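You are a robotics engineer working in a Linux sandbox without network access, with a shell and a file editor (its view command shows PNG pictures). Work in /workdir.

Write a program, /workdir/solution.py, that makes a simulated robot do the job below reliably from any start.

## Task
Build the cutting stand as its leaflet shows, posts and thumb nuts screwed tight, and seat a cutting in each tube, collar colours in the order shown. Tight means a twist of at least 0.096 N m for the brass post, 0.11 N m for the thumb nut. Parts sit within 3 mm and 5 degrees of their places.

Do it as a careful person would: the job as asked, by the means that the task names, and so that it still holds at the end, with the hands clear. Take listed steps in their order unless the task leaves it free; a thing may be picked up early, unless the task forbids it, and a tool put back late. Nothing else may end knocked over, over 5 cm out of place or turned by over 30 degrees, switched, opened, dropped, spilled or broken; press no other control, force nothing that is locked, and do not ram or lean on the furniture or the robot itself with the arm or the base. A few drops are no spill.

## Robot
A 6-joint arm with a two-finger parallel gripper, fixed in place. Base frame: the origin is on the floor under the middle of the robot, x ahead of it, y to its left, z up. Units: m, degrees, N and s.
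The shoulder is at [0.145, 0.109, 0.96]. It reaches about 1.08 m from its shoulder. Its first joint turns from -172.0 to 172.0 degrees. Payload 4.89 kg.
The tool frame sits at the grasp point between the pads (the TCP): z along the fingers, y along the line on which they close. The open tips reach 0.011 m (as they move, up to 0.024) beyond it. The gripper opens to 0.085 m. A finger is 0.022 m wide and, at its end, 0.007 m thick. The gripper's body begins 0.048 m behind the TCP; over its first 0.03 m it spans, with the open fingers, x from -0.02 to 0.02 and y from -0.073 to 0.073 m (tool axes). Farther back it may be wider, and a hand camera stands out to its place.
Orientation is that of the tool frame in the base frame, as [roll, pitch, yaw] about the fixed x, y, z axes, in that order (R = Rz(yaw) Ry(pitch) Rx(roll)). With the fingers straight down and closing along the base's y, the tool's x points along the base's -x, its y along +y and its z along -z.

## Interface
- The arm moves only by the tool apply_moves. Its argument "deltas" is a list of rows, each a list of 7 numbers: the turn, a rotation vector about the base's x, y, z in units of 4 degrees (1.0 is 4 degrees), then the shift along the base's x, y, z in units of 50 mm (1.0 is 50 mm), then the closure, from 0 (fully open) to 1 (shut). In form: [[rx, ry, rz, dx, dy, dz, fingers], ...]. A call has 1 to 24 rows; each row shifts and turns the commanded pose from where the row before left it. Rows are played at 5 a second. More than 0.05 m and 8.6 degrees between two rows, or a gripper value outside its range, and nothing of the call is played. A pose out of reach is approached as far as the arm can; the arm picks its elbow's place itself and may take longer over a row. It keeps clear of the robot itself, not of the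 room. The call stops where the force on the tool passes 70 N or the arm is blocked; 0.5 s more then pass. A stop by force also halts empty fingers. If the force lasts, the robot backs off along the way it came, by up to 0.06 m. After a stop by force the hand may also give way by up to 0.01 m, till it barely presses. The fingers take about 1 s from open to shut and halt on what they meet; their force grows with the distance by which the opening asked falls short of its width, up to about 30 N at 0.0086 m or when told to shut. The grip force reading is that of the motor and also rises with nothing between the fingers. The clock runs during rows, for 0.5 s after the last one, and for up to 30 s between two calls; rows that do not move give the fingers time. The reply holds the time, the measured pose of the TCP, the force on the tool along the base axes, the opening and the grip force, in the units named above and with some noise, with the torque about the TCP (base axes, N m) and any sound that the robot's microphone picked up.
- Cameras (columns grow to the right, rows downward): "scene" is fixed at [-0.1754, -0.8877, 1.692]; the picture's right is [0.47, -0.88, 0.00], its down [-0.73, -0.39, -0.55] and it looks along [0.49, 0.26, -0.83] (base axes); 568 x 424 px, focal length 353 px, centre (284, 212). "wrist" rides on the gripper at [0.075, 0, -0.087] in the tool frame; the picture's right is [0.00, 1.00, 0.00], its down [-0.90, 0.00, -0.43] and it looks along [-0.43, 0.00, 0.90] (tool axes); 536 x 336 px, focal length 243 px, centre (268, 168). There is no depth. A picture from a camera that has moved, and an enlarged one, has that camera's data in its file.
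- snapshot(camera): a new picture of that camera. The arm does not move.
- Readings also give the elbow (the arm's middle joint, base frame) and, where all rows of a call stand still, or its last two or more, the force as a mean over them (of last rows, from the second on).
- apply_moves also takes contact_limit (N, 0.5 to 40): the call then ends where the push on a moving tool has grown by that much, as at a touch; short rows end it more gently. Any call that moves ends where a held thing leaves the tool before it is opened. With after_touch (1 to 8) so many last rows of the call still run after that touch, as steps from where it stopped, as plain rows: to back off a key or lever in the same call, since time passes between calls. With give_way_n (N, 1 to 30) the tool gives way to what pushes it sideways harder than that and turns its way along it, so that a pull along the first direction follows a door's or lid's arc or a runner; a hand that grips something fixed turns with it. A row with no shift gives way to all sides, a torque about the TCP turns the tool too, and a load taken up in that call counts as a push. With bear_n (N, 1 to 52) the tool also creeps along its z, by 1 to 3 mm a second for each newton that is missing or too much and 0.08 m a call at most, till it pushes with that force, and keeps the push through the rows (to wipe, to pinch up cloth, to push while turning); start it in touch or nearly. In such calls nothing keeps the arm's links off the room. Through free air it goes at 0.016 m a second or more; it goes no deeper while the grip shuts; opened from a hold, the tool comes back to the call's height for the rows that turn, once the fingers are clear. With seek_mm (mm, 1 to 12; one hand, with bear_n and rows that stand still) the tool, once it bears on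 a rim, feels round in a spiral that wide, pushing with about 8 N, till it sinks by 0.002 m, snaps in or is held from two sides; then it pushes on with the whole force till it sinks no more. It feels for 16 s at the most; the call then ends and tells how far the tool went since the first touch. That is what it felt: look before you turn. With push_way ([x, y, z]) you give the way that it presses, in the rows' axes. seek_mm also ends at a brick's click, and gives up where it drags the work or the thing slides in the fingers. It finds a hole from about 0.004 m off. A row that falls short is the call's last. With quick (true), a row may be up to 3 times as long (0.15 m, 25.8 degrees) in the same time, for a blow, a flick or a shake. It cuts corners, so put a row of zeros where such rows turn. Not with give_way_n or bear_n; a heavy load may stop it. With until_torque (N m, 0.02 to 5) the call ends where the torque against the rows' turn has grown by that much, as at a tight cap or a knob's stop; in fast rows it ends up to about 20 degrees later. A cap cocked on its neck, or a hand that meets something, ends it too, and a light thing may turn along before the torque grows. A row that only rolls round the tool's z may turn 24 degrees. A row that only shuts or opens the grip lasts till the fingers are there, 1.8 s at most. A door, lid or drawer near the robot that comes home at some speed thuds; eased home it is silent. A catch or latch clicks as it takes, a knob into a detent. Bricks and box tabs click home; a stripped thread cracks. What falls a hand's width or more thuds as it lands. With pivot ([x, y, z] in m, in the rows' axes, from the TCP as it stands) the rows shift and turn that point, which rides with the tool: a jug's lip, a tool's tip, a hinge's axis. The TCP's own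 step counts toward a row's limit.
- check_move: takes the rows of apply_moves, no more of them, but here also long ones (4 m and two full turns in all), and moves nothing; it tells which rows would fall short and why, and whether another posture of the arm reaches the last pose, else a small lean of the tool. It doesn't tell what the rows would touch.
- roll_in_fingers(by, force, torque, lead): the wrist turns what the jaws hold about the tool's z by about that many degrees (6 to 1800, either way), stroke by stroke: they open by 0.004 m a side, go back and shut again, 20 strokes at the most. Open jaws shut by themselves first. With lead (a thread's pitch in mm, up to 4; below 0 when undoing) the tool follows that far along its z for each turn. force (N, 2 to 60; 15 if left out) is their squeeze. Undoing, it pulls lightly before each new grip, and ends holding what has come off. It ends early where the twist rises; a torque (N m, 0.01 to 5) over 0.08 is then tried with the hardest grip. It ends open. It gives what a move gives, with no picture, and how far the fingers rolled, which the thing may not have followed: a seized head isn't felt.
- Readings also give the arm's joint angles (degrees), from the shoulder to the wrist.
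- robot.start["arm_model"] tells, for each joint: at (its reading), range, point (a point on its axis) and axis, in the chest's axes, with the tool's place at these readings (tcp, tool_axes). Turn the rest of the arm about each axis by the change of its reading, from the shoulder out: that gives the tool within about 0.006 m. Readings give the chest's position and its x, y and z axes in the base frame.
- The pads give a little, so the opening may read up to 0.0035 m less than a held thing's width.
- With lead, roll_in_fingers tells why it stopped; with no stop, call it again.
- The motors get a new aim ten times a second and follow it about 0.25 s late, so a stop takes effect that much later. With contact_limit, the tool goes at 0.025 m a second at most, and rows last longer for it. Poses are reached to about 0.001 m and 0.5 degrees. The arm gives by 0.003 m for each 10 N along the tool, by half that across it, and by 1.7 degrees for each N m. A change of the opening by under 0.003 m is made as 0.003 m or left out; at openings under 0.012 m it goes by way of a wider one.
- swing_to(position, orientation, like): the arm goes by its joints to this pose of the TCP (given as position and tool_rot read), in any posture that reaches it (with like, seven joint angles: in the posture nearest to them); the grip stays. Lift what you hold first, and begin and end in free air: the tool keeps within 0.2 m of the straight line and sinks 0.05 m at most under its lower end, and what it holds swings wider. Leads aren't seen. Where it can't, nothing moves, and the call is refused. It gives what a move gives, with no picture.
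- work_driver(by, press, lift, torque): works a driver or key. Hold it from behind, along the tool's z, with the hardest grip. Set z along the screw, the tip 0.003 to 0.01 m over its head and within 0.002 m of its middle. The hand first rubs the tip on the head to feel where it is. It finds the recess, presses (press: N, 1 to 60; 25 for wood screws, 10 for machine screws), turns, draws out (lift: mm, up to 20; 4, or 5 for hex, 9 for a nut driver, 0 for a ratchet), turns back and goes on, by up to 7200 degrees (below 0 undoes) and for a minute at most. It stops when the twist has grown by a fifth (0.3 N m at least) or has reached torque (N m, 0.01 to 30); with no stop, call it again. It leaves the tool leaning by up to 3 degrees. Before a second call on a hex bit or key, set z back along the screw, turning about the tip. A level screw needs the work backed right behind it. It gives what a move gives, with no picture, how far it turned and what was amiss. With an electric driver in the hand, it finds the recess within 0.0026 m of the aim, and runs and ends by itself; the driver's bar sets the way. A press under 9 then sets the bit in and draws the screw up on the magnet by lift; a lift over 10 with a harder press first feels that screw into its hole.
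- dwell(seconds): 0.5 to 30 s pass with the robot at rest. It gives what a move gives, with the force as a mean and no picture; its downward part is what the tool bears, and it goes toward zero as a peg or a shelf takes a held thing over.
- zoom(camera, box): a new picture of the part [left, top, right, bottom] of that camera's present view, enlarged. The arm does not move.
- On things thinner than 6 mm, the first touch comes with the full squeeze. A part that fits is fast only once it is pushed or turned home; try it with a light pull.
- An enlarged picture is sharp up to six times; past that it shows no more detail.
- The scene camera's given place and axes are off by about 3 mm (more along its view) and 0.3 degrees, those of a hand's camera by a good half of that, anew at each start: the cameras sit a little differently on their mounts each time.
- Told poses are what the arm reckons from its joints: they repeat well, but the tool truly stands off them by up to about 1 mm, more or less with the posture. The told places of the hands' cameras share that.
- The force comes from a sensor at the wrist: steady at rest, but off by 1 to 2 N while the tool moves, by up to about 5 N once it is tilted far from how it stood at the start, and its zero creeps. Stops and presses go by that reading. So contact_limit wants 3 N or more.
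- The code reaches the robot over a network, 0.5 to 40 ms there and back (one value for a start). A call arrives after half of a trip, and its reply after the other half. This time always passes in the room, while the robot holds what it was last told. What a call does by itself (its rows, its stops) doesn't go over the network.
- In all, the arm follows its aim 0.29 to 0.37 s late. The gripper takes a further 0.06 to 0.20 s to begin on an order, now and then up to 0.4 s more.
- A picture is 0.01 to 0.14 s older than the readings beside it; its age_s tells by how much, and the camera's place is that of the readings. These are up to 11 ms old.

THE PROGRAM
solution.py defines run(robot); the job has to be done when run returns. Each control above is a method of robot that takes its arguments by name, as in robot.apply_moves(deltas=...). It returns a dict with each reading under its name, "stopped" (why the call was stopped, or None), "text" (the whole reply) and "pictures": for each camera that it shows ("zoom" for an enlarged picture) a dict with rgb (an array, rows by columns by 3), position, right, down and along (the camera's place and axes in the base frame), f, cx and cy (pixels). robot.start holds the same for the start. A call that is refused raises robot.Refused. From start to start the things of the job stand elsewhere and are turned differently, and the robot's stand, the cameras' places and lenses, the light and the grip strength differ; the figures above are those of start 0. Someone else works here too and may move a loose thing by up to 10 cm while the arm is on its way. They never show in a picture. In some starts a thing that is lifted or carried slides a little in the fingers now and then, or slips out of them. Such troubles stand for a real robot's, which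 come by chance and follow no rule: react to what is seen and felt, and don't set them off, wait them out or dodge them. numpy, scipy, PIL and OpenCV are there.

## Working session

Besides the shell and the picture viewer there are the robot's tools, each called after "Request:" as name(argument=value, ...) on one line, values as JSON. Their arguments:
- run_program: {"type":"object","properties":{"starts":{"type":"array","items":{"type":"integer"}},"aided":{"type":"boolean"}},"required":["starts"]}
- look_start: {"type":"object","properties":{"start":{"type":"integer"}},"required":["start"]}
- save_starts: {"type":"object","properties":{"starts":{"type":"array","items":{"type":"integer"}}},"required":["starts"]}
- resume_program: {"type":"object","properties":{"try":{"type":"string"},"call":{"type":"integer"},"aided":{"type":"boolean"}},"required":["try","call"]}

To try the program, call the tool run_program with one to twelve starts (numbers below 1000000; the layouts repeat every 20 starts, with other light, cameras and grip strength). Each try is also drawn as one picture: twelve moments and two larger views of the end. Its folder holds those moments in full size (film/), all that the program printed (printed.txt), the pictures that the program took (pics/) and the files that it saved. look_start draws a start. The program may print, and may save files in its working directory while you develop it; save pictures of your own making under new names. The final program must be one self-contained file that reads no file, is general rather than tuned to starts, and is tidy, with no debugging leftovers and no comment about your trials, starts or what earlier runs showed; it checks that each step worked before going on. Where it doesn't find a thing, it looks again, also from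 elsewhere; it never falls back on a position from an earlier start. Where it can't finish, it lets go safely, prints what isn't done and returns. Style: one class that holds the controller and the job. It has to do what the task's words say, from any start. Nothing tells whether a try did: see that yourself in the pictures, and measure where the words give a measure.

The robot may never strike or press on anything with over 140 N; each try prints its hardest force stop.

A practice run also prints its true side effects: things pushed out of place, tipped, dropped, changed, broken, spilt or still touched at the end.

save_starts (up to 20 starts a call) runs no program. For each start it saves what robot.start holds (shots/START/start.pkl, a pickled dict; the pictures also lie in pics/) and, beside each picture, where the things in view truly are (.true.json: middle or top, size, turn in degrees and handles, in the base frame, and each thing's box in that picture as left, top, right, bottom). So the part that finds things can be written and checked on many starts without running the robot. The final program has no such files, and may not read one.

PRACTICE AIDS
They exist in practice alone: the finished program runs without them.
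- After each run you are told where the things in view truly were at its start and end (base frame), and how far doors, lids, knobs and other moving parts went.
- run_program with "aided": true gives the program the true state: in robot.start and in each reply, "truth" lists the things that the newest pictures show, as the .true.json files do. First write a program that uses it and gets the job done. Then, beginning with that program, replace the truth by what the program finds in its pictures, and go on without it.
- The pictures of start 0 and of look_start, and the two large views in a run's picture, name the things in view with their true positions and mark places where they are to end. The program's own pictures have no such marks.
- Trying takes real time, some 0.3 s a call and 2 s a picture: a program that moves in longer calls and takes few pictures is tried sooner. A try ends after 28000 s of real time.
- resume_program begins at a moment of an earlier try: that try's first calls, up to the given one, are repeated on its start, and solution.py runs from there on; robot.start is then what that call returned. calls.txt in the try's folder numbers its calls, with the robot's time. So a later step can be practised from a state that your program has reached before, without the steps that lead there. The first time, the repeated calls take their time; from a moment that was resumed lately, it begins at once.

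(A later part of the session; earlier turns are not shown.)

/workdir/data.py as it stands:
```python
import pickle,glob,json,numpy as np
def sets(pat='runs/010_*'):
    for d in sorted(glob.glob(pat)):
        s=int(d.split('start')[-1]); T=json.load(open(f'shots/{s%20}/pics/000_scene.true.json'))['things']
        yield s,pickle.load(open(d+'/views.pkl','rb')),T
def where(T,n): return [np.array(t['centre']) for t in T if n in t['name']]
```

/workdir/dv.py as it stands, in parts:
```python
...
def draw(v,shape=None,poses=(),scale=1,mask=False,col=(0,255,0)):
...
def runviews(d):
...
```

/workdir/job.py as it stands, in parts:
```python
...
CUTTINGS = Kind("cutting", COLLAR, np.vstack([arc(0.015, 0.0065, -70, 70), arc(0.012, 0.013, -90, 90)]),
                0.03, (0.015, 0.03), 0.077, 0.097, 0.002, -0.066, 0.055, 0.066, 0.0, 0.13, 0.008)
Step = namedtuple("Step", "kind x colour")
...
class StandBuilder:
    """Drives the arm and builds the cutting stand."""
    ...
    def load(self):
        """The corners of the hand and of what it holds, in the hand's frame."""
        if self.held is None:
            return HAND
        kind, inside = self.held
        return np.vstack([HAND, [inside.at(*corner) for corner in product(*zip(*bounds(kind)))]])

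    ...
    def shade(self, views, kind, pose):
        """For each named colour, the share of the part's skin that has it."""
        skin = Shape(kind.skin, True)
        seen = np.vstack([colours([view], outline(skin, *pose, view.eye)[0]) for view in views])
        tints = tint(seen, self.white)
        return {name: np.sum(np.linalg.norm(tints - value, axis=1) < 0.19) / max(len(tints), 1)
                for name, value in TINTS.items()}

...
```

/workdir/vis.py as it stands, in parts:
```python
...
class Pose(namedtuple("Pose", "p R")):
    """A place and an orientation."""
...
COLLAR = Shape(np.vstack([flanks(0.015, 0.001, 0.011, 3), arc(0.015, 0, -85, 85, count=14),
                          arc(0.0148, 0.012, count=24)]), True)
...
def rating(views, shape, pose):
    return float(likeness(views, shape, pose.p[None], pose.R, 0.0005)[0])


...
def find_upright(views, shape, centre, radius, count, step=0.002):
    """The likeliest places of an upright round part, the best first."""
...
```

Request:
run_program(starts=[85,99,100,101,102,104,106,107,109,111,114,115], aided=true)

```text
start 85: the program ran to its end; ended at 1388 s after 588 calls; force stops 0; side effects: none; picture: runs/022_start85/film.png
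truly, at the start (base frame, m): stand base middle [0.258, -0.676, 0.767], turned -1.0 degrees; tube rail middle [-0.018, -0.909, 0.788], turned -45.0 degrees; glass tube middle [0.309, -0.373, 0.826], turned -132.0 degrees; pothos cutting middle [0.522, -0.415, 0.844], turned -42.0 degrees; glass tube middle [0.355, -0.415, 0.826], turned -132.0 degrees; inch plant cutting middle [0.384, -0.29, 0.843], turned -42.0 degrees; glass tube middle [0.401, -0.456, 0.826], turned -132.0 degrees; mint cutting middle [0.568, -0.457, 0.839], turned -42.0 degrees; glass tube middle [0.447, -0.498, 0.826], turned -132.0 degrees; coleus cutting middle [0.43, -0.332, 0.842], turned -42.0 degrees; glass tube middle [0.494, -0.539, 0.826], turned -132.0 degrees; pilea cutting middle [0.477, -0.372, 0.84], turned -42.0 degrees; brass post middle [0.049, -0.785, 0.819], turned -135.0 degrees; brass post middle [0.113, -0.849, 0.819], turned -135.0 degrees; thumb nut middle [-0.023, -0.793, 0.782], turned -135.0 degrees; thumb nut middle [0.041, -0.857, 0.782], turned -135.0 degrees
truly, at the end (base frame, m): stand base middle [0.258, -0.675, 0.767], turned -1.0 degrees; tube rail middle [0.258, -0.676, 0.848], turned -1.0 degrees; glass tube middle [0.158, -0.674, 0.816], turned 104.0 degrees; pothos cutting middle [0.158, -0.675, 0.864], turned -174.0 degrees; glass tube middle [0.208, -0.675, 0.816], turned -78.0 degrees; inch plant cutting middle [0.208, -0.677, 0.863], turned 179.0 degrees; glass tube middle [0.257, -0.675, 0.816], turned -79.0 degrees; mint cutting middle [0.258, -0.676, 0.859], turned -180.0 degrees; glass tube middle [0.308, -0.676, 0.816], turned -79.0 degrees; coleus cutting middle [0.308, -0.677, 0.862], turned 176.0 degrees; glass tube middle [0.359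, -0.677, 0.816], turned -80.0 degrees; pilea cutting middle [0.477, -0.372, 0.84], turned -42.0 degrees; brass post middle [0.117, -0.673, 0.818], turned -44.0 degrees; brass post middle [0.399, -0.676, 0.818], turned -138.0 degrees; thumb nut middle [0.117, -0.673, 0.862], turned -42.0 degrees; thumb nut middle [0.399, -0.676, 0.862], turned -134.0 degrees
Not finished: the blue cutting at +50 mm could not be picked up. Not done: blue cutting at +50 mm, orange cutting at +100 mm.
587 calls 1388.0 s 60 cpu

start 99: the program ran to its end; ended at 1164 s after 436 calls; force stops 0; side effects: none; picture: runs/022_start99/film.png
truly, at the start (base frame, m): stand base middle [0.397, -0.805, 0.767], turned -119.0 degrees; tube rail middle [0.088, -1.015, 0.788], turned -45.0 degrees; glass tube middle [0.431, -0.459, 0.826], turned -135.0 degrees; pothos cutting middle [0.641, -0.512, 0.844], turned -45.0 degrees; glass tube middle [0.475, -0.503, 0.826], turned -135.0 degrees; inch plant cutting middle [0.509, -0.38, 0.843], turned -45.0 degrees; glass tube middle [0.519, -0.546, 0.826], turned -135.0 degrees; mint cutting middle [0.685, -0.555, 0.839], turned -45.0 degrees; glass tube middle [0.562, -0.59, 0.826], turned -135.0 degrees; coleus cutting middle [0.553, -0.424, 0.842], turned -45.0 degrees; glass tube middle [0.606, -0.634, 0.826], turned -135.0 degrees; pilea cutting middle [0.598, -0.466, 0.84], turned -45.0 degrees; brass post middle [0.156, -0.891, 0.819], turned -135.0 degrees; brass post middle [0.219, -0.955, 0.819], turned -135.0 degrees; thumb nut middle [0.083, -0.899, 0.782], turned -135.0 degrees; thumb nut middle [0.147, -0.963, 0.782], turned -135.0 degrees
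truly, at the end (base frame, m): stand base middle [0.366, -0.773, 0.767], turned -132.0 degrees; tube rail middle [0.366, -0.772, 0.848], turned -132.0 degrees; glass tube middle [0.433, -0.699, 0.816], turned 145.0 degrees; pothos cutting middle [0.434, -0.7, 0.864], turned -132.0 degrees; glass tube middle [0.4, -0.736, 0.816], turned 144.0 degrees; inch plant cutting middle [0.401, -0.737, 0.863], turned -132.0 degrees; glass tube middle [0.367, -0.773, 0.816], turned 143.0 degrees; mint cutting middle [0.367, -0.773, 0.859], turned -133.0 degrees; glass tube middle [0.333, -0.81, 0.816], turned 143.0 degrees; coleus cutting middle [0.333, -0.811, 0.862], turned -133.0 degrees; glass tube middle [0.3, -0.847, 0.816], turned -128.0 degrees; pilea cutting middle [0.302, -0.85, 0.86], turned -129.0 degrees; brass post middle [0.461, -0.669, 0.818], turned -93.0 degrees; brass post middle [0.271, -0.878, 0.818], turned -96.0 degrees; thumb nut middle [0.461, -0.669, 0.862], turned -91.0 degrees; thumb nut middle [0.271, -0.878, 0.862], turned -94.0 degrees
The stand is built and the five cuttings are seated.
435 calls 1163.8 s 62 cpu

start 100: the program ran to its end; ended at 1221 s after 462 calls; force stops 0; side effects: none; picture: runs/022_start100/film.png
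truly, at the start (base frame, m): stand base middle [0.382, -0.711, 0.767], turned -134.0 degrees; tube rail middle [0.074, -0.941, 0.788], turned -45.0 degrees; glass tube middle [0.44, -0.412, 0.826], turned -135.0 degrees; pothos cutting middle [0.65, -0.464, 0.844], turned -45.0 degrees; glass tube middle [0.484, -0.455, 0.826], turned -135.0 degrees; inch plant cutting middle [0.518, -0.333, 0.843], turned -45.0 degrees; glass tube middle [0.528, -0.499, 0.826], turned -135.0 degrees; mint cutting middle [0.694, -0.508, 0.839], turned -45.0 degrees; glass tube middle [0.572, -0.543, 0.826], turned -135.0 degrees; coleus cutting middle [0.562, -0.377, 0.842], turned -45.0 degrees; glass tube middle [0.616, -0.586, 0.826], turned -135.0 degrees; pilea cutting middle [0.608, -0.419, 0.84], turned -45.0 degrees; brass post middle [0.141, -0.817, 0.819], turned -135.0 degrees; brass post middle [0.205, -0.881, 0.819], turned -135.0 degrees; thumb nut middle [0.069, -0.826, 0.782], turned -135.0 degrees; thumb nut middle [0.133, -0.889, 0.782], turned -135.0 degrees
truly, at the end (base frame, m): stand base middle [0.382, -0.711, 0.767], turned -134.0 degrees; tube rail middle [0.382, -0.711, 0.848], turned -134.0 degrees; glass tube middle [0.452, -0.639, 0.816], turned 138.0 degrees; pothos cutting middle [0.453, -0.64, 0.864], turned -135.0 degrees; glass tube middle [0.417, -0.676, 0.816], turned 138.0 degrees; inch plant cutting middle [0.418, -0.677, 0.863], turned -135.0 degrees; glass tube middle [0.311, -0.783, 0.817], turned 137.0 degrees; mint cutting middle [0.382, -0.711, 0.859], turned -134.0 degrees; glass tube middle [0.381, -0.711, 0.816], turned 138.0 degrees; coleus cutting middle [0.347, -0.747, 0.862], turned -135.0 degrees; glass tube middle [0.346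, -0.747, 0.817], turned 137.0 degrees; pilea cutting middle [0.314, -0.785, 0.86], turned -135.0 degrees; brass post middle [0.48, -0.61, 0.818], turned -95.0 degrees; brass post middle [0.283, -0.812, 0.818], turned -99.0 degrees; thumb nut middle [0.48, -0.61, 0.862], turned -87.0 degrees; thumb nut middle [0.283, -0.812, 0.862], turned -99.0 degrees
Not finished: the blue cutting at +50 mm could not be picked up. Not done: blue cutting at +50 mm.
461 calls 1221.0 s 72 cpu

start 101: the program ran to its end; ended at 1422 s after 715 calls; force stops 0; side effects: none; picture: runs/022_start101/film.png
truly, at the start (base frame, m): stand base middle [0.32, -0.685, 0.767], turned -64.0 degrees; tube rail middle [0.088, -0.873, 0.788], turned -45.0 degrees; glass tube middle [0.425, -0.343, 0.826], turned -134.0 degrees; pothos cutting middle [0.636, -0.391, 0.844], turned -44.0 degrees; glass tube middle [0.47, -0.386, 0.826], turned -134.0 degrees; inch plant cutting middle [0.502, -0.262, 0.843], turned -44.0 degrees; glass tube middle [0.514, -0.429, 0.826], turned -134.0 degrees; mint cutting middle [0.681, -0.434, 0.839], turned -44.0 degrees; glass tube middle [0.559, -0.471, 0.826], turned -134.0 degrees; coleus cutting middle [0.546, -0.305, 0.842], turned -44.0 degrees; glass tube middle [0.604, -0.514, 0.826], turned -134.0 degrees; pilea cutting middle [0.593, -0.347, 0.84], turned -44.0 degrees; brass post middle [0.156, -0.75, 0.819], turned -135.0 degrees; brass post middle [0.219, -0.813, 0.819], turned -135.0 degrees; thumb nut middle [0.083, -0.758, 0.782], turned -135.0 degrees; thumb nut middle [0.147, -0.822, 0.782], turned -135.0 degrees
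truly, at the end (base frame, m): stand base middle [0.321, -0.685, 0.767], turned -64.0 degrees; tube rail middle [0.321, -0.685, 0.848], turned -65.0 degrees; glass tube middle [0.278, -0.594, 0.816], turned -158.0 degrees; pothos cutting middle [0.277, -0.594, 0.864], turned 106.0 degrees; glass tube middle [0.299, -0.639, 0.816], turned -156.0 degrees; inch plant cutting middle [0.502, -0.263, 0.843], turned -46.0 degrees; glass tube middle [0.321, -0.684, 0.816], turned -155.0 degrees; mint cutting middle [0.681, -0.434, 0.839], turned -44.0 degrees; glass tube middle [0.342, -0.73, 0.816], turned -154.0 degrees; coleus cutting middle [0.546, -0.305, 0.842], turned -44.0 degrees; glass tube middle [0.364, -0.775, 0.816], turned -156.0 degrees; pilea cutting middle [0.593, -0.347, 0.84], turned -44.0 degrees; brass post middle [0.26, -0.558, 0.818], turned -27.0 degrees; brass post middle [0.382, -0.812, 0.818], turned -30.0 degrees; thumb nut middle [0.26, -0.558, 0.862], turned 19.0 degrees; thumb nut middle [0.382, -0.812, 0.862], turned -45.0 degrees
Not finished: the white cutting at -50 mm does not go into its place. Not done: white cutting at -50 mm, red cutting at +0 mm, blue cutting at +50 mm, orange cutting at +100 mm.
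714 calls 1422.0 s 57 cpu

start 102: the program ran to its end; ended at 1246 s after 503 calls; force stops 0; side effects: none; picture: runs/022_start102/film.png
truly, at the start (base frame, m): stand base middle [0.374, -0.739, 0.767], turned -123.0 degrees; tube rail middle [0.053, -0.909, 0.788], turned -45.0 degrees; glass tube middle [0.373, -0.39, 0.826], turned -132.0 degrees; pothos cutting middle [0.586, -0.432, 0.844], turned -42.0 degrees; glass tube middle [0.419, -0.431, 0.826], turned -132.0 degrees; inch plant cutting middle [0.447, -0.307, 0.843], turned -42.0 degrees; glass tube middle [0.465, -0.473, 0.826], turned -132.0 degrees; mint cutting middle [0.632, -0.473, 0.839], turned -42.0 degrees; glass tube middle [0.512, -0.514, 0.826], turned -132.0 degrees; coleus cutting middle [0.493, -0.349, 0.842], turned -42.0 degrees; glass tube middle [0.558, -0.556, 0.826], turned -132.0 degrees; pilea cutting middle [0.541, -0.389, 0.84], turned -42.0 degrees; brass post middle [0.12, -0.785, 0.819], turned -135.0 degrees; brass post middle [0.184, -0.849, 0.819], turned -135.0 degrees; thumb nut middle [0.048, -0.793, 0.782], turned -135.0 degrees; thumb nut middle [0.112, -0.857, 0.782], turned -135.0 degrees
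truly, at the end (base frame, m): stand base middle [0.373, -0.739, 0.767], turned -123.0 degrees; tube rail middle [0.375, -0.739, 0.848], turned -123.0 degrees; glass tube middle [0.428, -0.655, 0.816], turned 159.0 degrees; pothos cutting middle [0.429, -0.655, 0.864], turned -66.0 degrees; glass tube middle [0.401, -0.697, 0.816], turned 156.0 degrees; glass tube middle [0.374, -0.739, 0.816], turned 165.0 degrees; mint cutting middle [0.374, -0.739, 0.859], turned -84.0 degrees; glass tube middle [0.347, -0.781, 0.816], turned 153.0 degrees; coleus cutting middle [0.348, -0.781, 0.862], turned -82.0 degrees; glass tube middle [0.32, -0.823, 0.816], turned 154.0 degrees; pilea cutting middle [0.381, -0.881, 0.798], turned 135.0 degrees; brass post middle [0.45, -0.621, 0.818], turned -82.0 degrees; brass post middle [0.297, -0.857, 0.818], turned -86.0 degrees; thumb nut middle [0.45, -0.621, 0.862], turned -76.0 degrees; thumb nut middle [0.297, -0.857, 0.862], turned -91.0 degrees; rail tray middle [0.095, -0.866, 0.766], turned -135.0 degrees
Not finished: the orange cutting at +100 mm could not be picked up. Not done: orange cutting at +100 mm.
502 calls 1246.3 s 75 cpu

start 104: the program ran to its end; ended at 1131 s after 406 calls; force stops 0; side effects: none; picture: runs/022_start104/film.png
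truly, at the start (base frame, m): stand base middle [0.418, -0.693, 0.767], turned -136.0 degrees; tube rail middle [0.124, -0.909, 0.788], turned -45.0 degrees; glass tube middle [0.468, -0.389, 0.826], turned -134.0 degrees; pothos cutting middle [0.679, -0.439, 0.844], turned -44.0 degrees; glass tube middle [0.513, -0.432, 0.826], turned -134.0 degrees; inch plant cutting middle [0.546, -0.309, 0.843], turned -44.0 degrees; glass tube middle [0.557, -0.475, 0.826], turned -134.0 degrees; mint cutting middle [0.723, -0.482, 0.839], turned -44.0 degrees; glass tube middle [0.602, -0.519, 0.826], turned -134.0 degrees; coleus cutting middle [0.59, -0.353, 0.842], turned -44.0 degrees; glass tube middle [0.646, -0.562, 0.826], turned -134.0 degrees; pilea cutting middle [0.636, -0.394, 0.84], turned -44.0 degrees; brass post middle [0.191, -0.785, 0.819], turned -135.0 degrees; brass post middle [0.255, -0.849, 0.819], turned -135.0 degrees; thumb nut middle [0.119, -0.793, 0.782], turned -135.0 degrees; thumb nut middle [0.182, -0.857, 0.782], turned -135.0 degrees
truly, at the end (base frame, m): stand base middle [0.418, -0.693, 0.767], turned -136.0 degrees; tube rail middle [0.419, -0.693, 0.848], turned -136.0 degrees; glass tube middle [0.491, -0.623, 0.816], turned 134.0 degrees; pothos cutting middle [0.491, -0.624, 0.864], turned -136.0 degrees; glass tube middle [0.455, -0.658, 0.816], turned 133.0 degrees; inch plant cutting middle [0.455, -0.66, 0.863], turned -136.0 degrees; glass tube middle [0.419, -0.693, 0.816], turned 134.0 degrees; mint cutting middle [0.419, -0.694, 0.859], turned -136.0 degrees; glass tube middle [0.382, -0.727, 0.817], turned 134.0 degrees; coleus cutting middle [0.383, -0.728, 0.862], turned -136.0 degrees; glass tube middle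 [0.347, -0.762, 0.816], turned 133.0 degrees; pilea cutting middle [0.349, -0.765, 0.86], turned -136.0 degrees; brass post middle [0.52, -0.595, 0.818], turned -100.0 degrees; brass post middle [0.316, -0.79, 0.818], turned -104.0 degrees; thumb nut middle [0.52, -0.595, 0.862], turned -89.0 degrees; thumb nut middle [0.316, -0.79, 0.862], turned -105.0 degrees
The stand is built and the five cuttings are seated.
405 calls 1131.4 s 49 cpu

start 106: the program ran to its end; ended at 1124 s after 408 calls; force stops 0; side effects: none; picture: runs/022_start106/film.png
truly, at the start (base frame, m): stand base middle [0.307, -0.727, 0.767], turned -145.0 degrees; tube rail middle [0.018, -0.944, 0.788], turned -45.0 degrees; glass tube middle [0.366, -0.408, 0.826], turned -134.0 degrees; pothos cutting middle [0.577, -0.459, 0.844], turned -44.0 degrees; glass tube middle [0.411, -0.452, 0.826], turned -134.0 degrees; inch plant cutting middle [0.444, -0.329, 0.843], turned -44.0 degrees; glass tube middle [0.455, -0.495, 0.826], turned -134.0 degrees; mint cutting middle [0.621, -0.502, 0.839], turned -44.0 degrees; glass tube middle [0.499, -0.538, 0.826], turned -134.0 degrees; coleus cutting middle [0.488, -0.372, 0.842], turned -44.0 degrees; glass tube middle [0.544, -0.581, 0.826], turned -134.0 degrees; pilea cutting middle [0.534, -0.414, 0.84], turned -44.0 degrees; brass post middle [0.085, -0.82, 0.819], turned -135.0 degrees; brass post middle [0.148, -0.884, 0.819], turned -135.0 degrees; thumb nut middle [0.013, -0.829, 0.782], turned -135.0 degrees; thumb nut middle [0.076, -0.892, 0.782], turned -135.0 degrees
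truly, at the end (base frame, m): stand base middle [0.306, -0.727, 0.767], turned -145.0 degrees; tube rail middle [0.307, -0.727, 0.848], turned -146.0 degrees; glass tube middle [0.389, -0.67, 0.817], turned 136.0 degrees; pothos cutting middle [0.389, -0.671, 0.864], turned -145.0 degrees; glass tube middle [0.349, -0.699, 0.816], turned 133.0 degrees; inch plant cutting middle [0.349, -0.7, 0.863], turned -135.0 degrees; glass tube middle [0.307, -0.727, 0.816], turned 132.0 degrees; mint cutting middle [0.307, -0.728, 0.859], turned -145.0 degrees; glass tube middle [0.266, -0.755, 0.816], turned 131.0 degrees; coleus cutting middle [0.266, -0.757, 0.862], turned -146.0 degrees; glass tube middle [0.225, -0.783, 0.816], turned 132.0 degrees; pilea cutting middle [0.227, -0.786, 0.86], turned -139.0 degrees; brass post middle [0.423, -0.647, 0.818], turned -101.0 degrees; brass post middle [0.19, -0.807, 0.818], turned -106.0 degrees; thumb nut middle [0.423, -0.647, 0.862], turned -96.0 degrees; thumb nut middle [0.19, -0.807, 0.862], turned -102.0 degrees
The stand is built and the five cuttings are seated.
407 calls 1124.2 s 49 cpu

start 107: the program ran to its end; ended at 1187 s after 408 calls; force stops 0; side effects: none; picture: runs/022_start107/film.png
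truly, at the start (base frame, m): stand base middle [0.451, -0.645, 0.767], turned -139.0 degrees; tube rail middle [0.159, -0.873, 0.788], turned -45.0 degrees; glass tube middle [0.491, -0.359, 0.826], turned -128.0 degrees; pothos cutting middle [0.705, -0.387, 0.844], turned -38.0 degrees; glass tube middle [0.54, -0.397, 0.826], turned -128.0 degrees; inch plant cutting middle [0.56, -0.272, 0.843], turned -38.0 degrees; glass tube middle [0.588, -0.436, 0.826], turned -128.0 degrees; mint cutting middle [0.754, -0.425, 0.839], turned -38.0 degrees; glass tube middle [0.637, -0.474, 0.826], turned -128.0 degrees; coleus cutting middle [0.608, -0.31, 0.842], turned -38.0 degrees; glass tube middle [0.686, -0.512, 0.826], turned -128.0 degrees; pilea cutting middle [0.658, -0.347, 0.84], turned -38.0 degrees; brass post middle [0.226, -0.75, 0.819], turned -135.0 degrees; brass post middle [0.29, -0.813, 0.819], turned -135.0 degrees; thumb nut middle [0.154, -0.758, 0.782], turned -135.0 degrees; thumb nut middle [0.218, -0.822, 0.782], turned -135.0 degrees
truly, at the end (base frame, m): stand base middle [0.45, -0.645, 0.767], turned -139.0 degrees; tube rail middle [0.451, -0.644, 0.848], turned -139.0 degrees; glass tube middle [0.527, -0.58, 0.816], turned 132.0 degrees; pothos cutting middle [0.527, -0.58, 0.864], turned -139.0 degrees; glass tube middle [0.489, -0.611, 0.816], turned 133.0 degrees; inch plant cutting middle [0.489, -0.613, 0.863], turned -141.0 degrees; glass tube middle [0.452, -0.645, 0.816], turned 132.0 degrees; mint cutting middle [0.452, -0.646, 0.859], turned -139.0 degrees; glass tube middle [0.413, -0.678, 0.816], turned 132.0 degrees; coleus cutting middle [0.414, -0.678, 0.862], turned -138.0 degrees; glass tube middle [0.375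, -0.71, 0.816], turned 132.0 degrees; pilea cutting middle [0.377, -0.712, 0.86], turned -139.0 degrees; brass post middle [0.557, -0.553, 0.818], turned -106.0 degrees; brass post middle [0.344, -0.737, 0.818], turned -110.0 degrees; thumb nut middle [0.557, -0.553, 0.862], turned -107.0 degrees; thumb nut middle [0.344, -0.737, 0.862], turned -105.0 degrees
The stand is built and the five cuttings are seated.
407 calls 1186.5 s 59 cpu

start 109: the program ran to its end; ended at 1225 s after 439 calls; force stops 0; side effects: none; picture: runs/022_start109/film.png
truly, at the start (base frame, m): stand base middle [0.434, -0.651, 0.767], turned -136.0 degrees; tube rail middle [0.159, -0.873, 0.788], turned -45.0 degrees; glass tube middle [0.512, -0.341, 0.826], turned -136.0 degrees; pothos cutting middle [0.721, -0.397, 0.844], turned -46.0 degrees; glass tube middle [0.555, -0.385, 0.826], turned -136.0 degrees; inch plant cutting middle [0.592, -0.263, 0.843], turned -46.0 degrees; glass tube middle [0.599, -0.43, 0.826], turned -136.0 degrees; mint cutting middle [0.765, -0.441, 0.839], turned -46.0 degrees; glass tube middle [0.642, -0.474, 0.826], turned -136.0 degrees; coleus cutting middle [0.635, -0.308, 0.842], turned -46.0 degrees; glass tube middle [0.685, -0.519, 0.826], turned -136.0 degrees; pilea cutting middle [0.68, -0.351, 0.84], turned -46.0 degrees; brass post middle [0.226, -0.75, 0.819], turned -135.0 degrees; brass post middle [0.29, -0.813, 0.819], turned -135.0 degrees; thumb nut middle [0.154, -0.758, 0.782], turned -135.0 degrees; thumb nut middle [0.218, -0.822, 0.782], turned -135.0 degrees
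truly, at the end (base frame, m): stand base middle [0.433, -0.652, 0.767], turned -136.0 degrees; tube rail middle [0.433, -0.653, 0.848], turned -136.0 degrees; glass tube middle [0.505, -0.584, 0.816], turned 121.0 degrees; pothos cutting middle [0.506, -0.584, 0.864], turned -136.0 degrees; glass tube middle [0.468, -0.619, 0.816], turned 125.0 degrees; inch plant cutting middle [0.435, -0.654, 0.863], turned -130.0 degrees; glass tube middle [0.433, -0.653, 0.816], turned 120.0 degrees; glass tube middle [0.397, -0.689, 0.816], turned 124.0 degrees; coleus cutting middle [0.635, -0.308, 0.842], turned -46.0 degrees; glass tube middle [0.361, -0.723, 0.816], turned 127.0 degrees; pilea cutting middle [0.68, -0.351, 0.84], turned -46.0 degrees; brass post middle [0.534, -0.554, 0.818], turned -103.0 degrees; brass post middle [0.331, -0.751, 0.818], turned -107.0 degrees; thumb nut middle [0.534, -0.554, 0.862], turned -131.0 degrees; thumb nut middle [0.331, -0.751, 0.862], turned -134.0 degrees; rail tray middle [0.202, -0.831, 0.766], turned -135.0 degrees
Not finished: the white cutting at -50 mm could not be picked up. Not done: white cutting at -50 mm, red cutting at +0 mm, blue cutting at +50 mm, orange cutting at +100 mm.
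438 calls 1225.0 s 79 cpu

start 111: the program ran to its end; ended at 357 s after 146 calls; force stops 0; side effects: none; picture: runs/022_start111/film.png
truly, at the start (base frame, m): stand base middle [0.451, -0.58, 0.767], turned -135.0 degrees; tube rail middle [0.159, -0.803, 0.788], turned -45.0 degrees; glass tube middle [0.503, -0.284, 0.826], turned -135.0 degrees; pothos cutting middle [0.713, -0.337, 0.844], turned -45.0 degrees; glass tube middle [0.547, -0.327, 0.826], turned -135.0 degrees; inch plant cutting middle [0.581, -0.205, 0.843], turned -45.0 degrees; glass tube middle [0.59, -0.371, 0.826], turned -135.0 degrees; mint cutting middle [0.756, -0.381, 0.839], turned -45.0 degrees; glass tube middle [0.634, -0.415, 0.826], turned -135.0 degrees; coleus cutting middle [0.625, -0.249, 0.842], turned -45.0 degrees; glass tube middle [0.678, -0.459, 0.826], turned -135.0 degrees; pilea cutting middle [0.67, -0.291, 0.84], turned -45.0 degrees; brass post middle [0.226, -0.679, 0.819], turned -135.0 degrees; brass post middle [0.29, -0.742, 0.819], turned -135.0 degrees; thumb nut middle [0.154, -0.687, 0.782], turned -135.0 degrees; thumb nut middle [0.218, -0.751, 0.782], turned -135.0 degrees
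truly, at the end (base frame, m): stand base middle [0.451, -0.58, 0.767], turned -135.0 degrees; tube rail middle [0.159, -0.803, 0.788], turned -45.0 degrees; glass tube middle [0.503, -0.284, 0.826], turned -135.0 degrees; glass tube middle [0.547, -0.327, 0.826], turned -135.0 degrees; glass tube middle [0.59, -0.371, 0.826], turned -135.0 degrees; glass tube middle [0.634, -0.415, 0.826], turned -135.0 degrees; brass post middle [0.494, -0.537, 0.781], turned -44.0 degrees; brass post middle [0.55, -0.48, 0.818], turned -107.0 degrees; thumb nut middle [0.154, -0.687, 0.782], turned -135.0 degrees; thumb nut middle [0.218, -0.751, 0.782], turned -135.0 degrees; rail tray middle [0.202, -0.76, 0.766], turned -135.0 degrees; cutting stand leaflet middle [0.602, -0.756, 0.883], turned -134.0 degrees
Not finished: the post at +141 mm could not be picked up. Not done: post at +141 mm, rail at +0 mm, thumb nut at -141 mm, thumb nut at +141 mm, tube at -100 mm, tube at -50 mm, tube at +0 mm, tube at +50 mm, tube at +100 mm, yellow cutting at -100 mm, white cutting at -50 mm, red cutting at +0 mm, blue cutting at +50 mm, orange cutting at +100 mm.
145 calls 356.8 s 37 cpu

start 114: the program ran to its end; ended at 1181 s after 448 calls; force stops 0; side effects: none; picture: runs/022_start114/film.png
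truly, at the start (base frame, m): stand base middle [0.413, -0.676, 0.767], turned -3.0 degrees; tube rail middle [0.124, -0.909, 0.788], turned -45.0 degrees; glass tube middle [0.478, -0.367, 0.826], turned -136.0 degrees; pothos cutting middle [0.687, -0.423, 0.844], turned -46.0 degrees; glass tube middle [0.521, -0.411, 0.826], turned -136.0 degrees; inch plant cutting middle [0.558, -0.289, 0.843], turned -46.0 degrees; glass tube middle [0.564, -0.456, 0.826], turned -136.0 degrees; mint cutting middle [0.73, -0.468, 0.839], turned -46.0 degrees; glass tube middle [0.608, -0.5, 0.826], turned -136.0 degrees; coleus cutting middle [0.601, -0.334, 0.842], turned -46.0 degrees; glass tube middle [0.651, -0.545, 0.826], turned -136.0 degrees; pilea cutting middle [0.646, -0.377, 0.84], turned -46.0 degrees; brass post middle [0.191, -0.785, 0.819], turned -135.0 degrees; brass post middle [0.255, -0.849, 0.819], turned -135.0 degrees; thumb nut middle [0.119, -0.793, 0.782], turned -135.0 degrees; thumb nut middle [0.182, -0.857, 0.782], turned -135.0 degrees
truly, at the end (base frame, m): stand base middle [0.413, -0.676, 0.767], turned -3.0 degrees; tube rail middle [0.413, -0.676, 0.848], turned -3.0 degrees; glass tube middle [0.314, -0.672, 0.816], turned -98.0 degrees; pothos cutting middle [0.313, -0.673, 0.864], turned -176.0 degrees; glass tube middle [0.363, -0.674, 0.816], turned -97.0 degrees; inch plant cutting middle [0.363, -0.675, 0.863], turned 177.0 degrees; glass tube middle [0.413, -0.676, 0.816], turned -97.0 degrees; mint cutting middle [0.413, -0.677, 0.859], turned 177.0 degrees; glass tube middle [0.462, -0.679, 0.816], turned -96.0 degrees; coleus cutting middle [0.462, -0.68, 0.862], turned 177.0 degrees; glass tube middle [0.513, -0.681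, 0.816], turned -96.0 degrees; pilea cutting middle [0.646, -0.377, 0.84], turned -46.0 degrees; brass post middle [0.272, -0.669, 0.818], turned -54.0 degrees; brass post middle [0.554, -0.682, 0.818], turned 30.0 degrees; thumb nut middle [0.554, -0.682, 0.862], turned 32.0 degrees; thumb nut middle [0.272, -0.669, 0.862], turned -64.0 degrees
Not finished: the blue cutting at +50 mm could not be picked up. Not done: blue cutting at +50 mm, orange cutting at +100 mm.
447 calls 1181.0 s 73 cpu

start 115: the program ran to its end; ended at 1174 s after 430 calls; force stops 0; side effects: none; picture: runs/022_start115/film.png
truly, at the start (base frame, m): stand base middle [0.322, -0.704, 0.767], turned -95.0 degrees; tube rail middle [0.018, -0.944, 0.788], turned -45.0 degrees; glass tube middle [0.351, -0.398, 0.826], turned -134.0 degrees; pothos cutting middle [0.562, -0.446, 0.844], turned -44.0 degrees; glass tube middle [0.396, -0.44, 0.826], turned -134.0 degrees; inch plant cutting middle [0.428, -0.317, 0.843], turned -44.0 degrees; glass tube middle [0.441, -0.483, 0.826], turned -134.0 degrees; mint cutting middle [0.607, -0.489, 0.839], turned -44.0 degrees; glass tube middle [0.486, -0.526, 0.826], turned -134.0 degrees; coleus cutting middle [0.473, -0.36, 0.842], turned -44.0 degrees; glass tube middle [0.531, -0.569, 0.826], turned -134.0 degrees; pilea cutting middle [0.519, -0.401, 0.84], turned -44.0 degrees; brass post middle [0.085, -0.82, 0.819], turned -135.0 degrees; brass post middle [0.148, -0.884, 0.819], turned -135.0 degrees; thumb nut middle [0.013, -0.829, 0.782], turned -135.0 degrees; thumb nut middle [0.076, -0.892, 0.782], turned -135.0 degrees
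truly, at the end (base frame, m): stand base middle [0.32, -0.702, 0.767], turned -95.0 degrees; tube rail middle [0.321, -0.701, 0.848], turned -95.0 degrees; glass tube middle [0.33, -0.602, 0.816], turned -175.0 degrees; pothos cutting middle [0.33, -0.602, 0.864], turned -95.0 degrees; glass tube middle [0.325, -0.652, 0.816], turned -175.0 degrees; inch plant cutting middle [0.327, -0.652, 0.863], turned -95.0 degrees; glass tube middle [0.32, -0.702, 0.816], turned -177.0 degrees; mint cutting middle [0.321, -0.702, 0.859], turned -95.0 degrees; glass tube middle [0.316, -0.751, 0.816], turned -177.0 degrees; coleus cutting middle [0.317, -0.752, 0.862], turned -95.0 degrees; glass tube middle [0.311, -0.801, 0.816], turned -178.0 degrees; pilea cutting middle [0.314, -0.801, 0.86], turned -95.0 degrees; brass post middle [0.333, -0.561, 0.818], turned -49.0 degrees; brass post middle [0.308, -0.842, 0.818], turned -56.0 degrees; thumb nut middle [0.308, -0.842, 0.862], turned -45.0 degrees; thumb nut middle [0.333, -0.561, 0.862], turned -45.0 degrees
The stand is built and the five cuttings are seated.
429 calls 1174.0 s 69 cpu
```

```bash
cd /workdir
for s in 85 99 100 101 102 104 106 107 109 111 114 115; do echo "== $s"; grep -E "ADOPT|SLIPPED|lost|REACH|   !|measured|slide" runs/022_start$s/log.txt | cut -c1-175 | head -9; done
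```

```text
== 85
   ! 409 apply_moves {'stopped': 'stopped in row 1: the held thing left the tool; the commanded pose is '}  [0.3076, -0.6769, 0.8948] [0.5, 0.4, 1.3] 0.0248
   ! 466 apply_moves {'stopped': 'stopped in row 1: the held thing left the tool; the commanded pose is '}  [0.3087, -0.676, 0.8946] [-0.1, 0.3, 0.5] 0.0253
   ! 528 apply_moves {'stopped': 'stopped in row 1: the held thing left the tool; the commanded pose is '}  [0.308, -0.6755, 0.8947] [0.2, 0.4, 0.1] 0.0269
== 99
34 66.7 slide -0.067 0.003 [ 0.3969 -0.8047  0.7733] yaw -118.9 tilt 0.0 [ 0.3664 -0.7717  0.7733] yaw -134.9 tilt 0.0
49 90.2 measured 2 [ 0.366  -0.7734  0.7733] yaw -132.2 tilt 0.0 ERR [-0.  -0.4  1.3] tyaw -132.0 ttilt 0
   ! 100 apply_moves {} REACH [0.2767, -0.8761, 0.8977] [-0.8, 0.0, 0.7] 0.032
== 100
   ! 115 apply_moves {'stopped': 'stopped in row 3: it sank and bears again, or is held from two sides; ', 'the tool went since the first touch': '[-0.002, 0.0003, -0.0071]'} 
== 101
161 611.4 measured 2 [ 0.3203 -0.684   0.7719] yaw -64.7 tilt 0.0 ERR [-0.7  1.  -0.1] tyaw -64.0 ttilt 0
363 1065.0 measured 2 [ 0.3204 -0.6848  0.7719] yaw -64.3 tilt 0.0 ERR [-0.6  0.2 -0.1] tyaw -64.0 ttilt 0
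366 1066.7 held cutting 0.450 0.752 [ 0.6 -0.   3.3] -0.000 ADOPT [ 0.3189 -0.6857  1.0008] yaw 115.2 tilt 0.4 ERR [3.2 0.  4.2] tyaw 114.0 ttilt 4 w 0.0248
401 1102.4 measured 2 [ 0.3203 -0.6849  0.7719] yaw -64.4 tilt 0.0 ERR [-0.7  0.1 -0.1] tyaw -64.0 ttilt 0
436 1137.7 measured 2 [ 0.3206 -0.685   0.7719] yaw -64.4 tilt 0.0 ERR [-0.4  0.  -0.1] tyaw -64.0 ttilt 0
439 1139.4 held cutting 0.402 0.709 [-0.8  0.   3.8] -0.000 ADOPT [ 0.3168 -0.6865  1.0009] yaw 115.2 tilt 0.3 ERR [1.9 0.2 4.1] tyaw 114.0 ttilt 5 w 0.0248
481 1180.7 measured 2 [ 0.3205 -0.685   0.7719] yaw -64.3 tilt 0.0 ERR [-0.5  0.  -0.1] tyaw -64.0 ttilt 0
524 1222.5 measured 2 [ 0.3205 -0.685   0.7719] yaw -64.4 tilt 0.0 ERR [-0.5  0.  -0.1] tyaw -64.0 ttilt 0
527 1224.3 held cutting 0.379 0.592 [-0.1  0.1  3.6] -0.000 ADOPT [ 0.3177 -0.6864  1.0014] yaw 115.5 tilt 0.4 ERR [2.7 0.6 3.6] tyaw 114.0 ttilt 5 w 0.0248
== 102
187 786.9 held tube 0.590 0.826 [-0.1 -0.  -3.7] -0.000 ADOPT [ 0.4278 -0.6557  0.8756] yaw -70.9 tilt 0.1 ERR [ 0.7  0.4 -3.1] tyaw 160.0 ttilt 1 w 0.0264
   ! 228 apply_moves {'stopped': 'stopped in row 5: the held thing left the tool; the commanded pose is '}  [0.466, -0.4728, 1.0039] [0.6, -0.9, -0.9] 0.0
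228 844.8 SLIPPED tube [ 0.466  -0.4728  1.0039]
230 846.0 lost tube 0.000
230 846.0 SLIPPED tube [ 0.466  -0.4729  1.004 ]
   ! 360 apply_moves {'stopped': 'stopped in row 1: the held thing left the tool; the commanded pose is '}  [0.6315, -0.4733, 0.8994] [0.6, -0.8, -0.8] 0.024
360 1044.8 SLIPPED cutting [ 0.6315 -0.4733  0.8994]
362 1046.0 lost cutting 0.024
362 1046.0 SLIPPED cutting [ 0.6315 -0.4731  0.8995]
== 104
== 106
187 796.4 held tube 0.500 0.735 [-0.2  0.4 -2.6] 0.000 ADOPT [ 0.3016 -0.7221  0.9346] yaw -1.8 tilt 0.3 ERR [ 0.  -0.6 -2.1] tyaw -134.0 ttilt 0 w 0.0264
== 107
   ! 385 apply_moves {'stopped': 'stopped in row 1: the held thing left the tool; the commanded pose is '}  [0.657, -0.3485, 0.8754] [0.0, 0.0, 1.1] 0.0256
== 109
   ! 119 apply_moves {'the tool went since the first touch': '[-0.0006, -0.0015, -0.0032]'}  [0.4339, -0.6521, 0.8624] [8.6, 11.0, 7.3] 0.0444
139 454.7 measured 2 [ 0.4334 -0.6524  0.7727] yaw -136.4 tilt 0.0 ERR [-0.6 -0.4  0.7] tyaw -136.0 ttilt 0
201 854.6 held tube 0.586 0.848 [-0.2 -0.1 -4.3] -0.000 ADOPT [ 0.5068 -0.5834  0.8772] yaw -99.7 tilt 0.2 ERR [ 1.1  0.3 -4.7] tyaw 121.0 ttilt 0 w 0.0264
   ! 243 apply_moves {'stopped': 'stopped in row 4: the held thing left the tool; the commanded pose is '}  [0.5977, -0.4287, 1.0055] [0.0, 0.1, -0.4] 0.0
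243 914.0 SLIPPED tube [ 0.5977 -0.4287  1.0055]
245 915.2 lost tube 0.000
245 915.2 SLIPPED tube [ 0.5977 -0.4288  1.0055]
363 1101.0 lost cutting 0.025
363 1101.0 SLIPPED cutting [ 0.4324 -0.6536  1.0267]
== 111
   ! 48 apply_moves {'stopped': 'stopped in row 6: the held thing left the tool; the commanded pose is ', 'heard': 'thud'}  [0.5494, -0.4794, 0.9557] [-0.1, -0.2, 0.9] 0.0
48 89.4 SLIPPED post [ 0.5494 -0.4794  0.9557]
50 90.7 lost post 0.000
50 90.7 SLIPPED post [ 0.5494 -0.4799  0.9552]
== 114
== 115
   ! 176 apply_moves {'the tool went since the first touch': '[-0.0021, 0.0019, -0.0014]'}  [0.3092, -0.8417, 0.8897] [2.9, -12.4, 5.6] 0.0256
203 833.2 measured 2 [ 0.3217 -0.7009  0.7714] yaw -95.1 tilt 0.0 ERR [ 1.7  1.1 -0.6] tyaw -95.0 ttilt 0
   ! 408 apply_moves {'stopped': 'stopped in row 1: the held thing left the tool; the commanded pose is '}  [0.5173, -0.4028, 0.8738] [0.0, 0.6, 0.1] 0.0244
```

```bash
cd /workdir && L(){ awk -v a=$2 -v b=$3 '{n=($1=="!")?$2:$1} n+0>=a && n+0<=b' runs/022_start$1/log.txt | grep -v TRUTH | sed 's/yaw 0.0 tilt 0.0//; s/stopped in row//' | cut -c1-165; }; echo 114; L 114 385 425; echo 101; L 101 338 372; echo 109; L 109 345 385; echo 102; L 102 425 480
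```

```text
114
385 1086.7 stand 0.880 [ 0.4127 -0.676   0.7719] yaw -2.8 tilt 0.0 ERR [-0.3  0.  -0.1] tyaw -3.0 ttilt 0
386 1086.7 held cutting 0.398 0.392 [-0.  -0.8 -0.1] -0.000 - [ 0.4124 -0.6757  1.001 ] yaw 177.1 tilt 0.6 ERR [ 1.4  0.3 -0. ] tyaw 177.0 ttilt 1 w 0.0232
388 1088.8 held cutting 0.353 0.269 [ 0.6 -0.3  1.3] 0.000 - [ 0.4629 -0.679   0.9565] yaw 177.1 tilt 0.3 ERR [ 0.9 -0.2 -0.5] tyaw 177.0 ttilt 0 w 0.0232
393 1096.1 lowered cutting 0 [ 0.0001 -0.0005  0.0001] [0.4, -0.1, 0.5] True
396 1099.1 placed cutting []
398 1100.6 stand 0.850 [ 0.4123 -0.6758  0.7719] yaw -2.8 tilt 0.0 ERR [-0.7  0.2 -0.1] tyaw -3.0 ttilt 0
401 1106.8 placed cutting []
404 1113.1 placed cutting []
414 1126.7 stock ('cutting', 'blue') []
424 1143.1 stock ('cutting', 'blue') []
101
338 1040.9 lowered cutting 0 [0.0004 0.0001 0.004 ] [1.5, -0.5, 0.7] True
341 1043.8 lowered cutting 1 [ 0.0013 -0.0001  0.0029] [1.5, -0.6, 1.3] True
344 1046.6 lowered cutting 2 [-0.0017 -0.0007  0.0044] [1.5, -0.6, 0.6] True
347 1049.5 lowered cutting 3 [ 0.001  -0.0016  0.0029] [1.4, -0.5, 1.1] True
351 1053.2 lowered cutting 4 [-0.0008  0.0013  0.0022] [1.4, -0.9, 0.6] True
354 1056.0 lowered cutting 5 [0.0026 0.001  0.0054] [1.5, -0.7, 0.9] True
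358 1059.6 lowered cutting 6 [-0.0029 -0.0016  0.0076] [1.3, -0.4, 0.3] True
363 1065.0 measured 2 [ 0.3204 -0.6848  0.7719] yaw -64.3 tilt 0.0 ERR [-0.6  0.2 -0.1] tyaw -64.0 ttilt 0
365 1066.7 stand 0.853 [ 0.3207 -0.6852  0.7719] yaw -64.5 tilt 0.0 ERR [-0.3 -0.2 -0.1] tyaw -64.0 ttilt 0
366 1066.7 held cutting 0.450 0.752 [ 0.6 -0.   3.3] -0.000 ADOPT [ 0.3189 -0.6857  1.0008] yaw 115.2 tilt 0.4 ERR [3.2 0.  4.2] tyaw 114.0 ttilt 4 w 0.0248
368 1068.7 held cutting 0.767 0.766 [-0.1755  0.0751  0.2896] -0.000 - [ 0.2984 -0.6394  0.9573] yaw 115.7 tilt 0.1 ERR [1.5 0.  0.7] tyaw 115.0 ttilt 5 w 0.0248
370 1073.3 lowered cutting 0 [ 0.0003 -0.0008  0.0066] [1.3, -0.5, 0.6] True
109
346 1079.4 lowered cutting 0 [-0.0001 -0.0005 -0.0002] [-0.5, 0.3, 0.2] True
349 1081.8 placed cutting 0.718 [ 0.5057 -0.583   0.8697]  ERR [-0.3  1.  -1.3] tyaw -136.0 ttilt 0 [-0.1  0.4  0. ]
351 1084.6 close cutting 0.697 [ 0.5912 -0.2634  0.8497]  ERR [-0.8 -0.4 -0.3] tyaw -46.0 ttilt 0
353 1088.4 over cutting 0.766 [ 0.5912 -0.2634  0.8497] yaw -45.9 tilt 0.0 ERR [-0.8 -0.4 -0.3] tyaw -46.0 ttilt 0
358 1095.5 grip cutting 0.025 3.400 [-0.9, 0.2, 0.7]
360 1097.3 held cutting 0.555 0.536 [ 0.  -0.1 -0.8] 0.000 - [ 0.5914 -0.2633  0.9794] yaw -45.9 tilt 0.4 ERR [ 0.6  0.3 -0.4] tyaw -41.0 ttilt 0 w 0.0252
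362 1101.0 stand 0.858 [ 0.4335 -0.6519  0.7727] yaw -136.1 tilt 0.0 ERR [0.5 0.1 0.7] tyaw -136.0 ttilt 0
363 1101.0 lost cutting 0.025
363 1101.0 SLIPPED cutting [ 0.4324 -0.6536  1.0267]
365 1104.3 close cutting
377 1121.4 stock ('cutting', 'white') [(0.48, array([ 1.0075, -0.2848,  0.8497])), (0.46, array([ 1.0318, -0.2631,  0.8497]))]
379 1131.1 close cutting
381 1132.5 close cutting 0.513 [ 1.0391 -0.2601  0.8497]  ERR [274.1 180.9   3.7] tyaw -46.0 ttilt 0
102
426 1132.8 held cutting -0.117 0.056 [ 0.1  0.3 -7.7] -0.000 - [ 0.3201 -0.8239  0.9561] yaw -122.6 tilt 0.2 ERR [ -4.   -4.3 -27.1] tyaw -123.0 ttilt 8 w 0.0244
430 1136.5 lowered cutting 0 [-0.0001 -0.0002  0.07  ] [0.4, -1.1, -0.5] True
   ! 431 apply_moves {'stopped': ' 1: the held thing left the tool; the commanded pose is ', 'heard': 'thud'}  [0.3195, -0.8237, 0.9697] [-0.3, -1.2, 0.0] 0.024
431 1137.4 SLIPPED cutting [ 0.3195 -0.8237  0.9697]
433 1138.6 lost cutting 0.024
433 1138.6 SLIPPED cutting [ 0.3195 -0.8236  0.9697]
435 1140.3 stand 0.804 [ 0.3742 -0.7392  0.7712] yaw -122.6 tilt 0.0 ERR [ 1.2 -0.2 -0.8] tyaw -123.0 ttilt 0
437 1141.9 placed cutting []
439 1146.8 placed cutting []
441 1151.3 close cutting
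453 1167.4 stock ('cutting', 'orange') []
465 1187.5 stock ('cutting', 'orange') []
477 1206.7 stock ('cutting', 'orange') []
```

```bash
cd /workdir && cat > r5.py <<'EOF'
from dv import *
import pickle
exec(open('job.py').read())
ims=[]
for s,ns in ((114,(396,401,404)),(85,(411,416,419)),(100,None)):
    V=runviews(f'022_start{s}'); E={e['n']:e for e in pickle.load(open(f'runs/022_start{s}/views.pkl','rb'))}
    ns=[int(l.split()[0]) for l in open(f'runs/022_start{s}/log.txt') if 'placed cutting []' in l][:4]
    for n in (ns+ns)[:4]:
        v=V[n]; b=StandBuilder.__new__(StandBuilder); b.white=E[n]['white']; b.base=Pose(*E[n]['base'])
        seat=b.seat(Step(CUTTINGS,.05,'blue'))
        f=find_upright([v],COLLAR,seat.p,0.008,3,0.001)
        print(s,n,round(rating([v],COLLAR,seat),2),[(round(sc,2),((p.p-seat.p)*1000).round(1)) for sc,p in f[:1]],{k:round(float(x),2) for k,x in b.shade([v],CUTTINGS,seat).items()})
        ims.append(draw(v,COLLAR,[seat]))
montage(ims,4,'view/a.png')
EOF
python3 r5.py
```

```text
114 396 0.56 [(0.62, array([0.3, 3.3, 0. ]))] {'yellow': 0.06, 'white': 0.03, 'red': 0.22, 'blue': 0.59, 'orange': 0.09, 'brass': 0.03}
114 401 0.44 [(0.53, array([-0.5, -3.8,  0. ]))] {'yellow': 0.06, 'white': 0.03, 'red': 0.31, 'blue': 0.47, 'orange': 0.03, 'brass': 0.03}
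114 404 0.55 [(0.65, array([0.4, 3.5, 0. ]))] {'yellow': 0.06, 'white': 0.0, 'red': 0.22, 'blue': 0.62, 'orange': 0.03, 'brass': 0.0}
114 396 0.56 [(0.62, array([0.3, 3.3, 0. ]))] {'yellow': 0.06, 'white': 0.03, 'red': 0.22, 'blue': 0.59, 'orange': 0.09, 'brass': 0.03}
85 393 0.58 [(0.61, array([-0.3,  3.7,  0. ]))] {'yellow': 0.12, 'white': 0.03, 'red': 0.16, 'blue': 0.59, 'orange': 0.03, 'brass': 0.03}
85 399 0.51 [(0.68, array([0.2, 3.3, 0. ]))] {'yellow': 0.06, 'white': 0.0, 'red': 0.22, 'blue': 0.59, 'orange': 0.09, 'brass': 0.03}
85 422 0.57 [(0.65, array([0.2, 3.5, 0. ]))] {'yellow': 0.09, 'white': 0.03, 'red': 0.19, 'blue': 0.59, 'orange': 0.06, 'brass': 0.03}
85 428 0.53 [(0.72, array([-0.1,  3.7,  0. ]))] {'yellow': 0.09, 'white': 0.0, 'red': 0.22, 'blue': 0.56, 'orange': 0.06, 'brass': 0.03}
100 405 0.7 [(0.87, array([-0.3,  7.3,  0. ]))] {'yellow': 0.0, 'white': 0.0, 'red': 0.0, 'blue': 1.0, 'orange': 0.0, 'brass': 0.0}
100 409 0.61 [(0.67, array([-2. ,  1.8,  0. ]))] {'yellow': 0.03, 'white': 0.03, 'red': 0.28, 'blue': 0.44, 'orange': 0.06, 'brass': 0.0}
100 412 0.42 [(0.42, array([ 2.8, -2.9,  0. ]))] {'yellow': 0.03, 'white': 0.06, 'red': 0.31, 'blue': 0.44, 'orange': 0.03, 'brass': 0.0}
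100 405 0.7 [(0.87, array([-0.3,  7.3,  0. ]))] {'yellow': 0.0, 'white': 0.0, 'red': 0.0, 'blue': 1.0, 'orange': 0.0, 'brass': 0.0}
```

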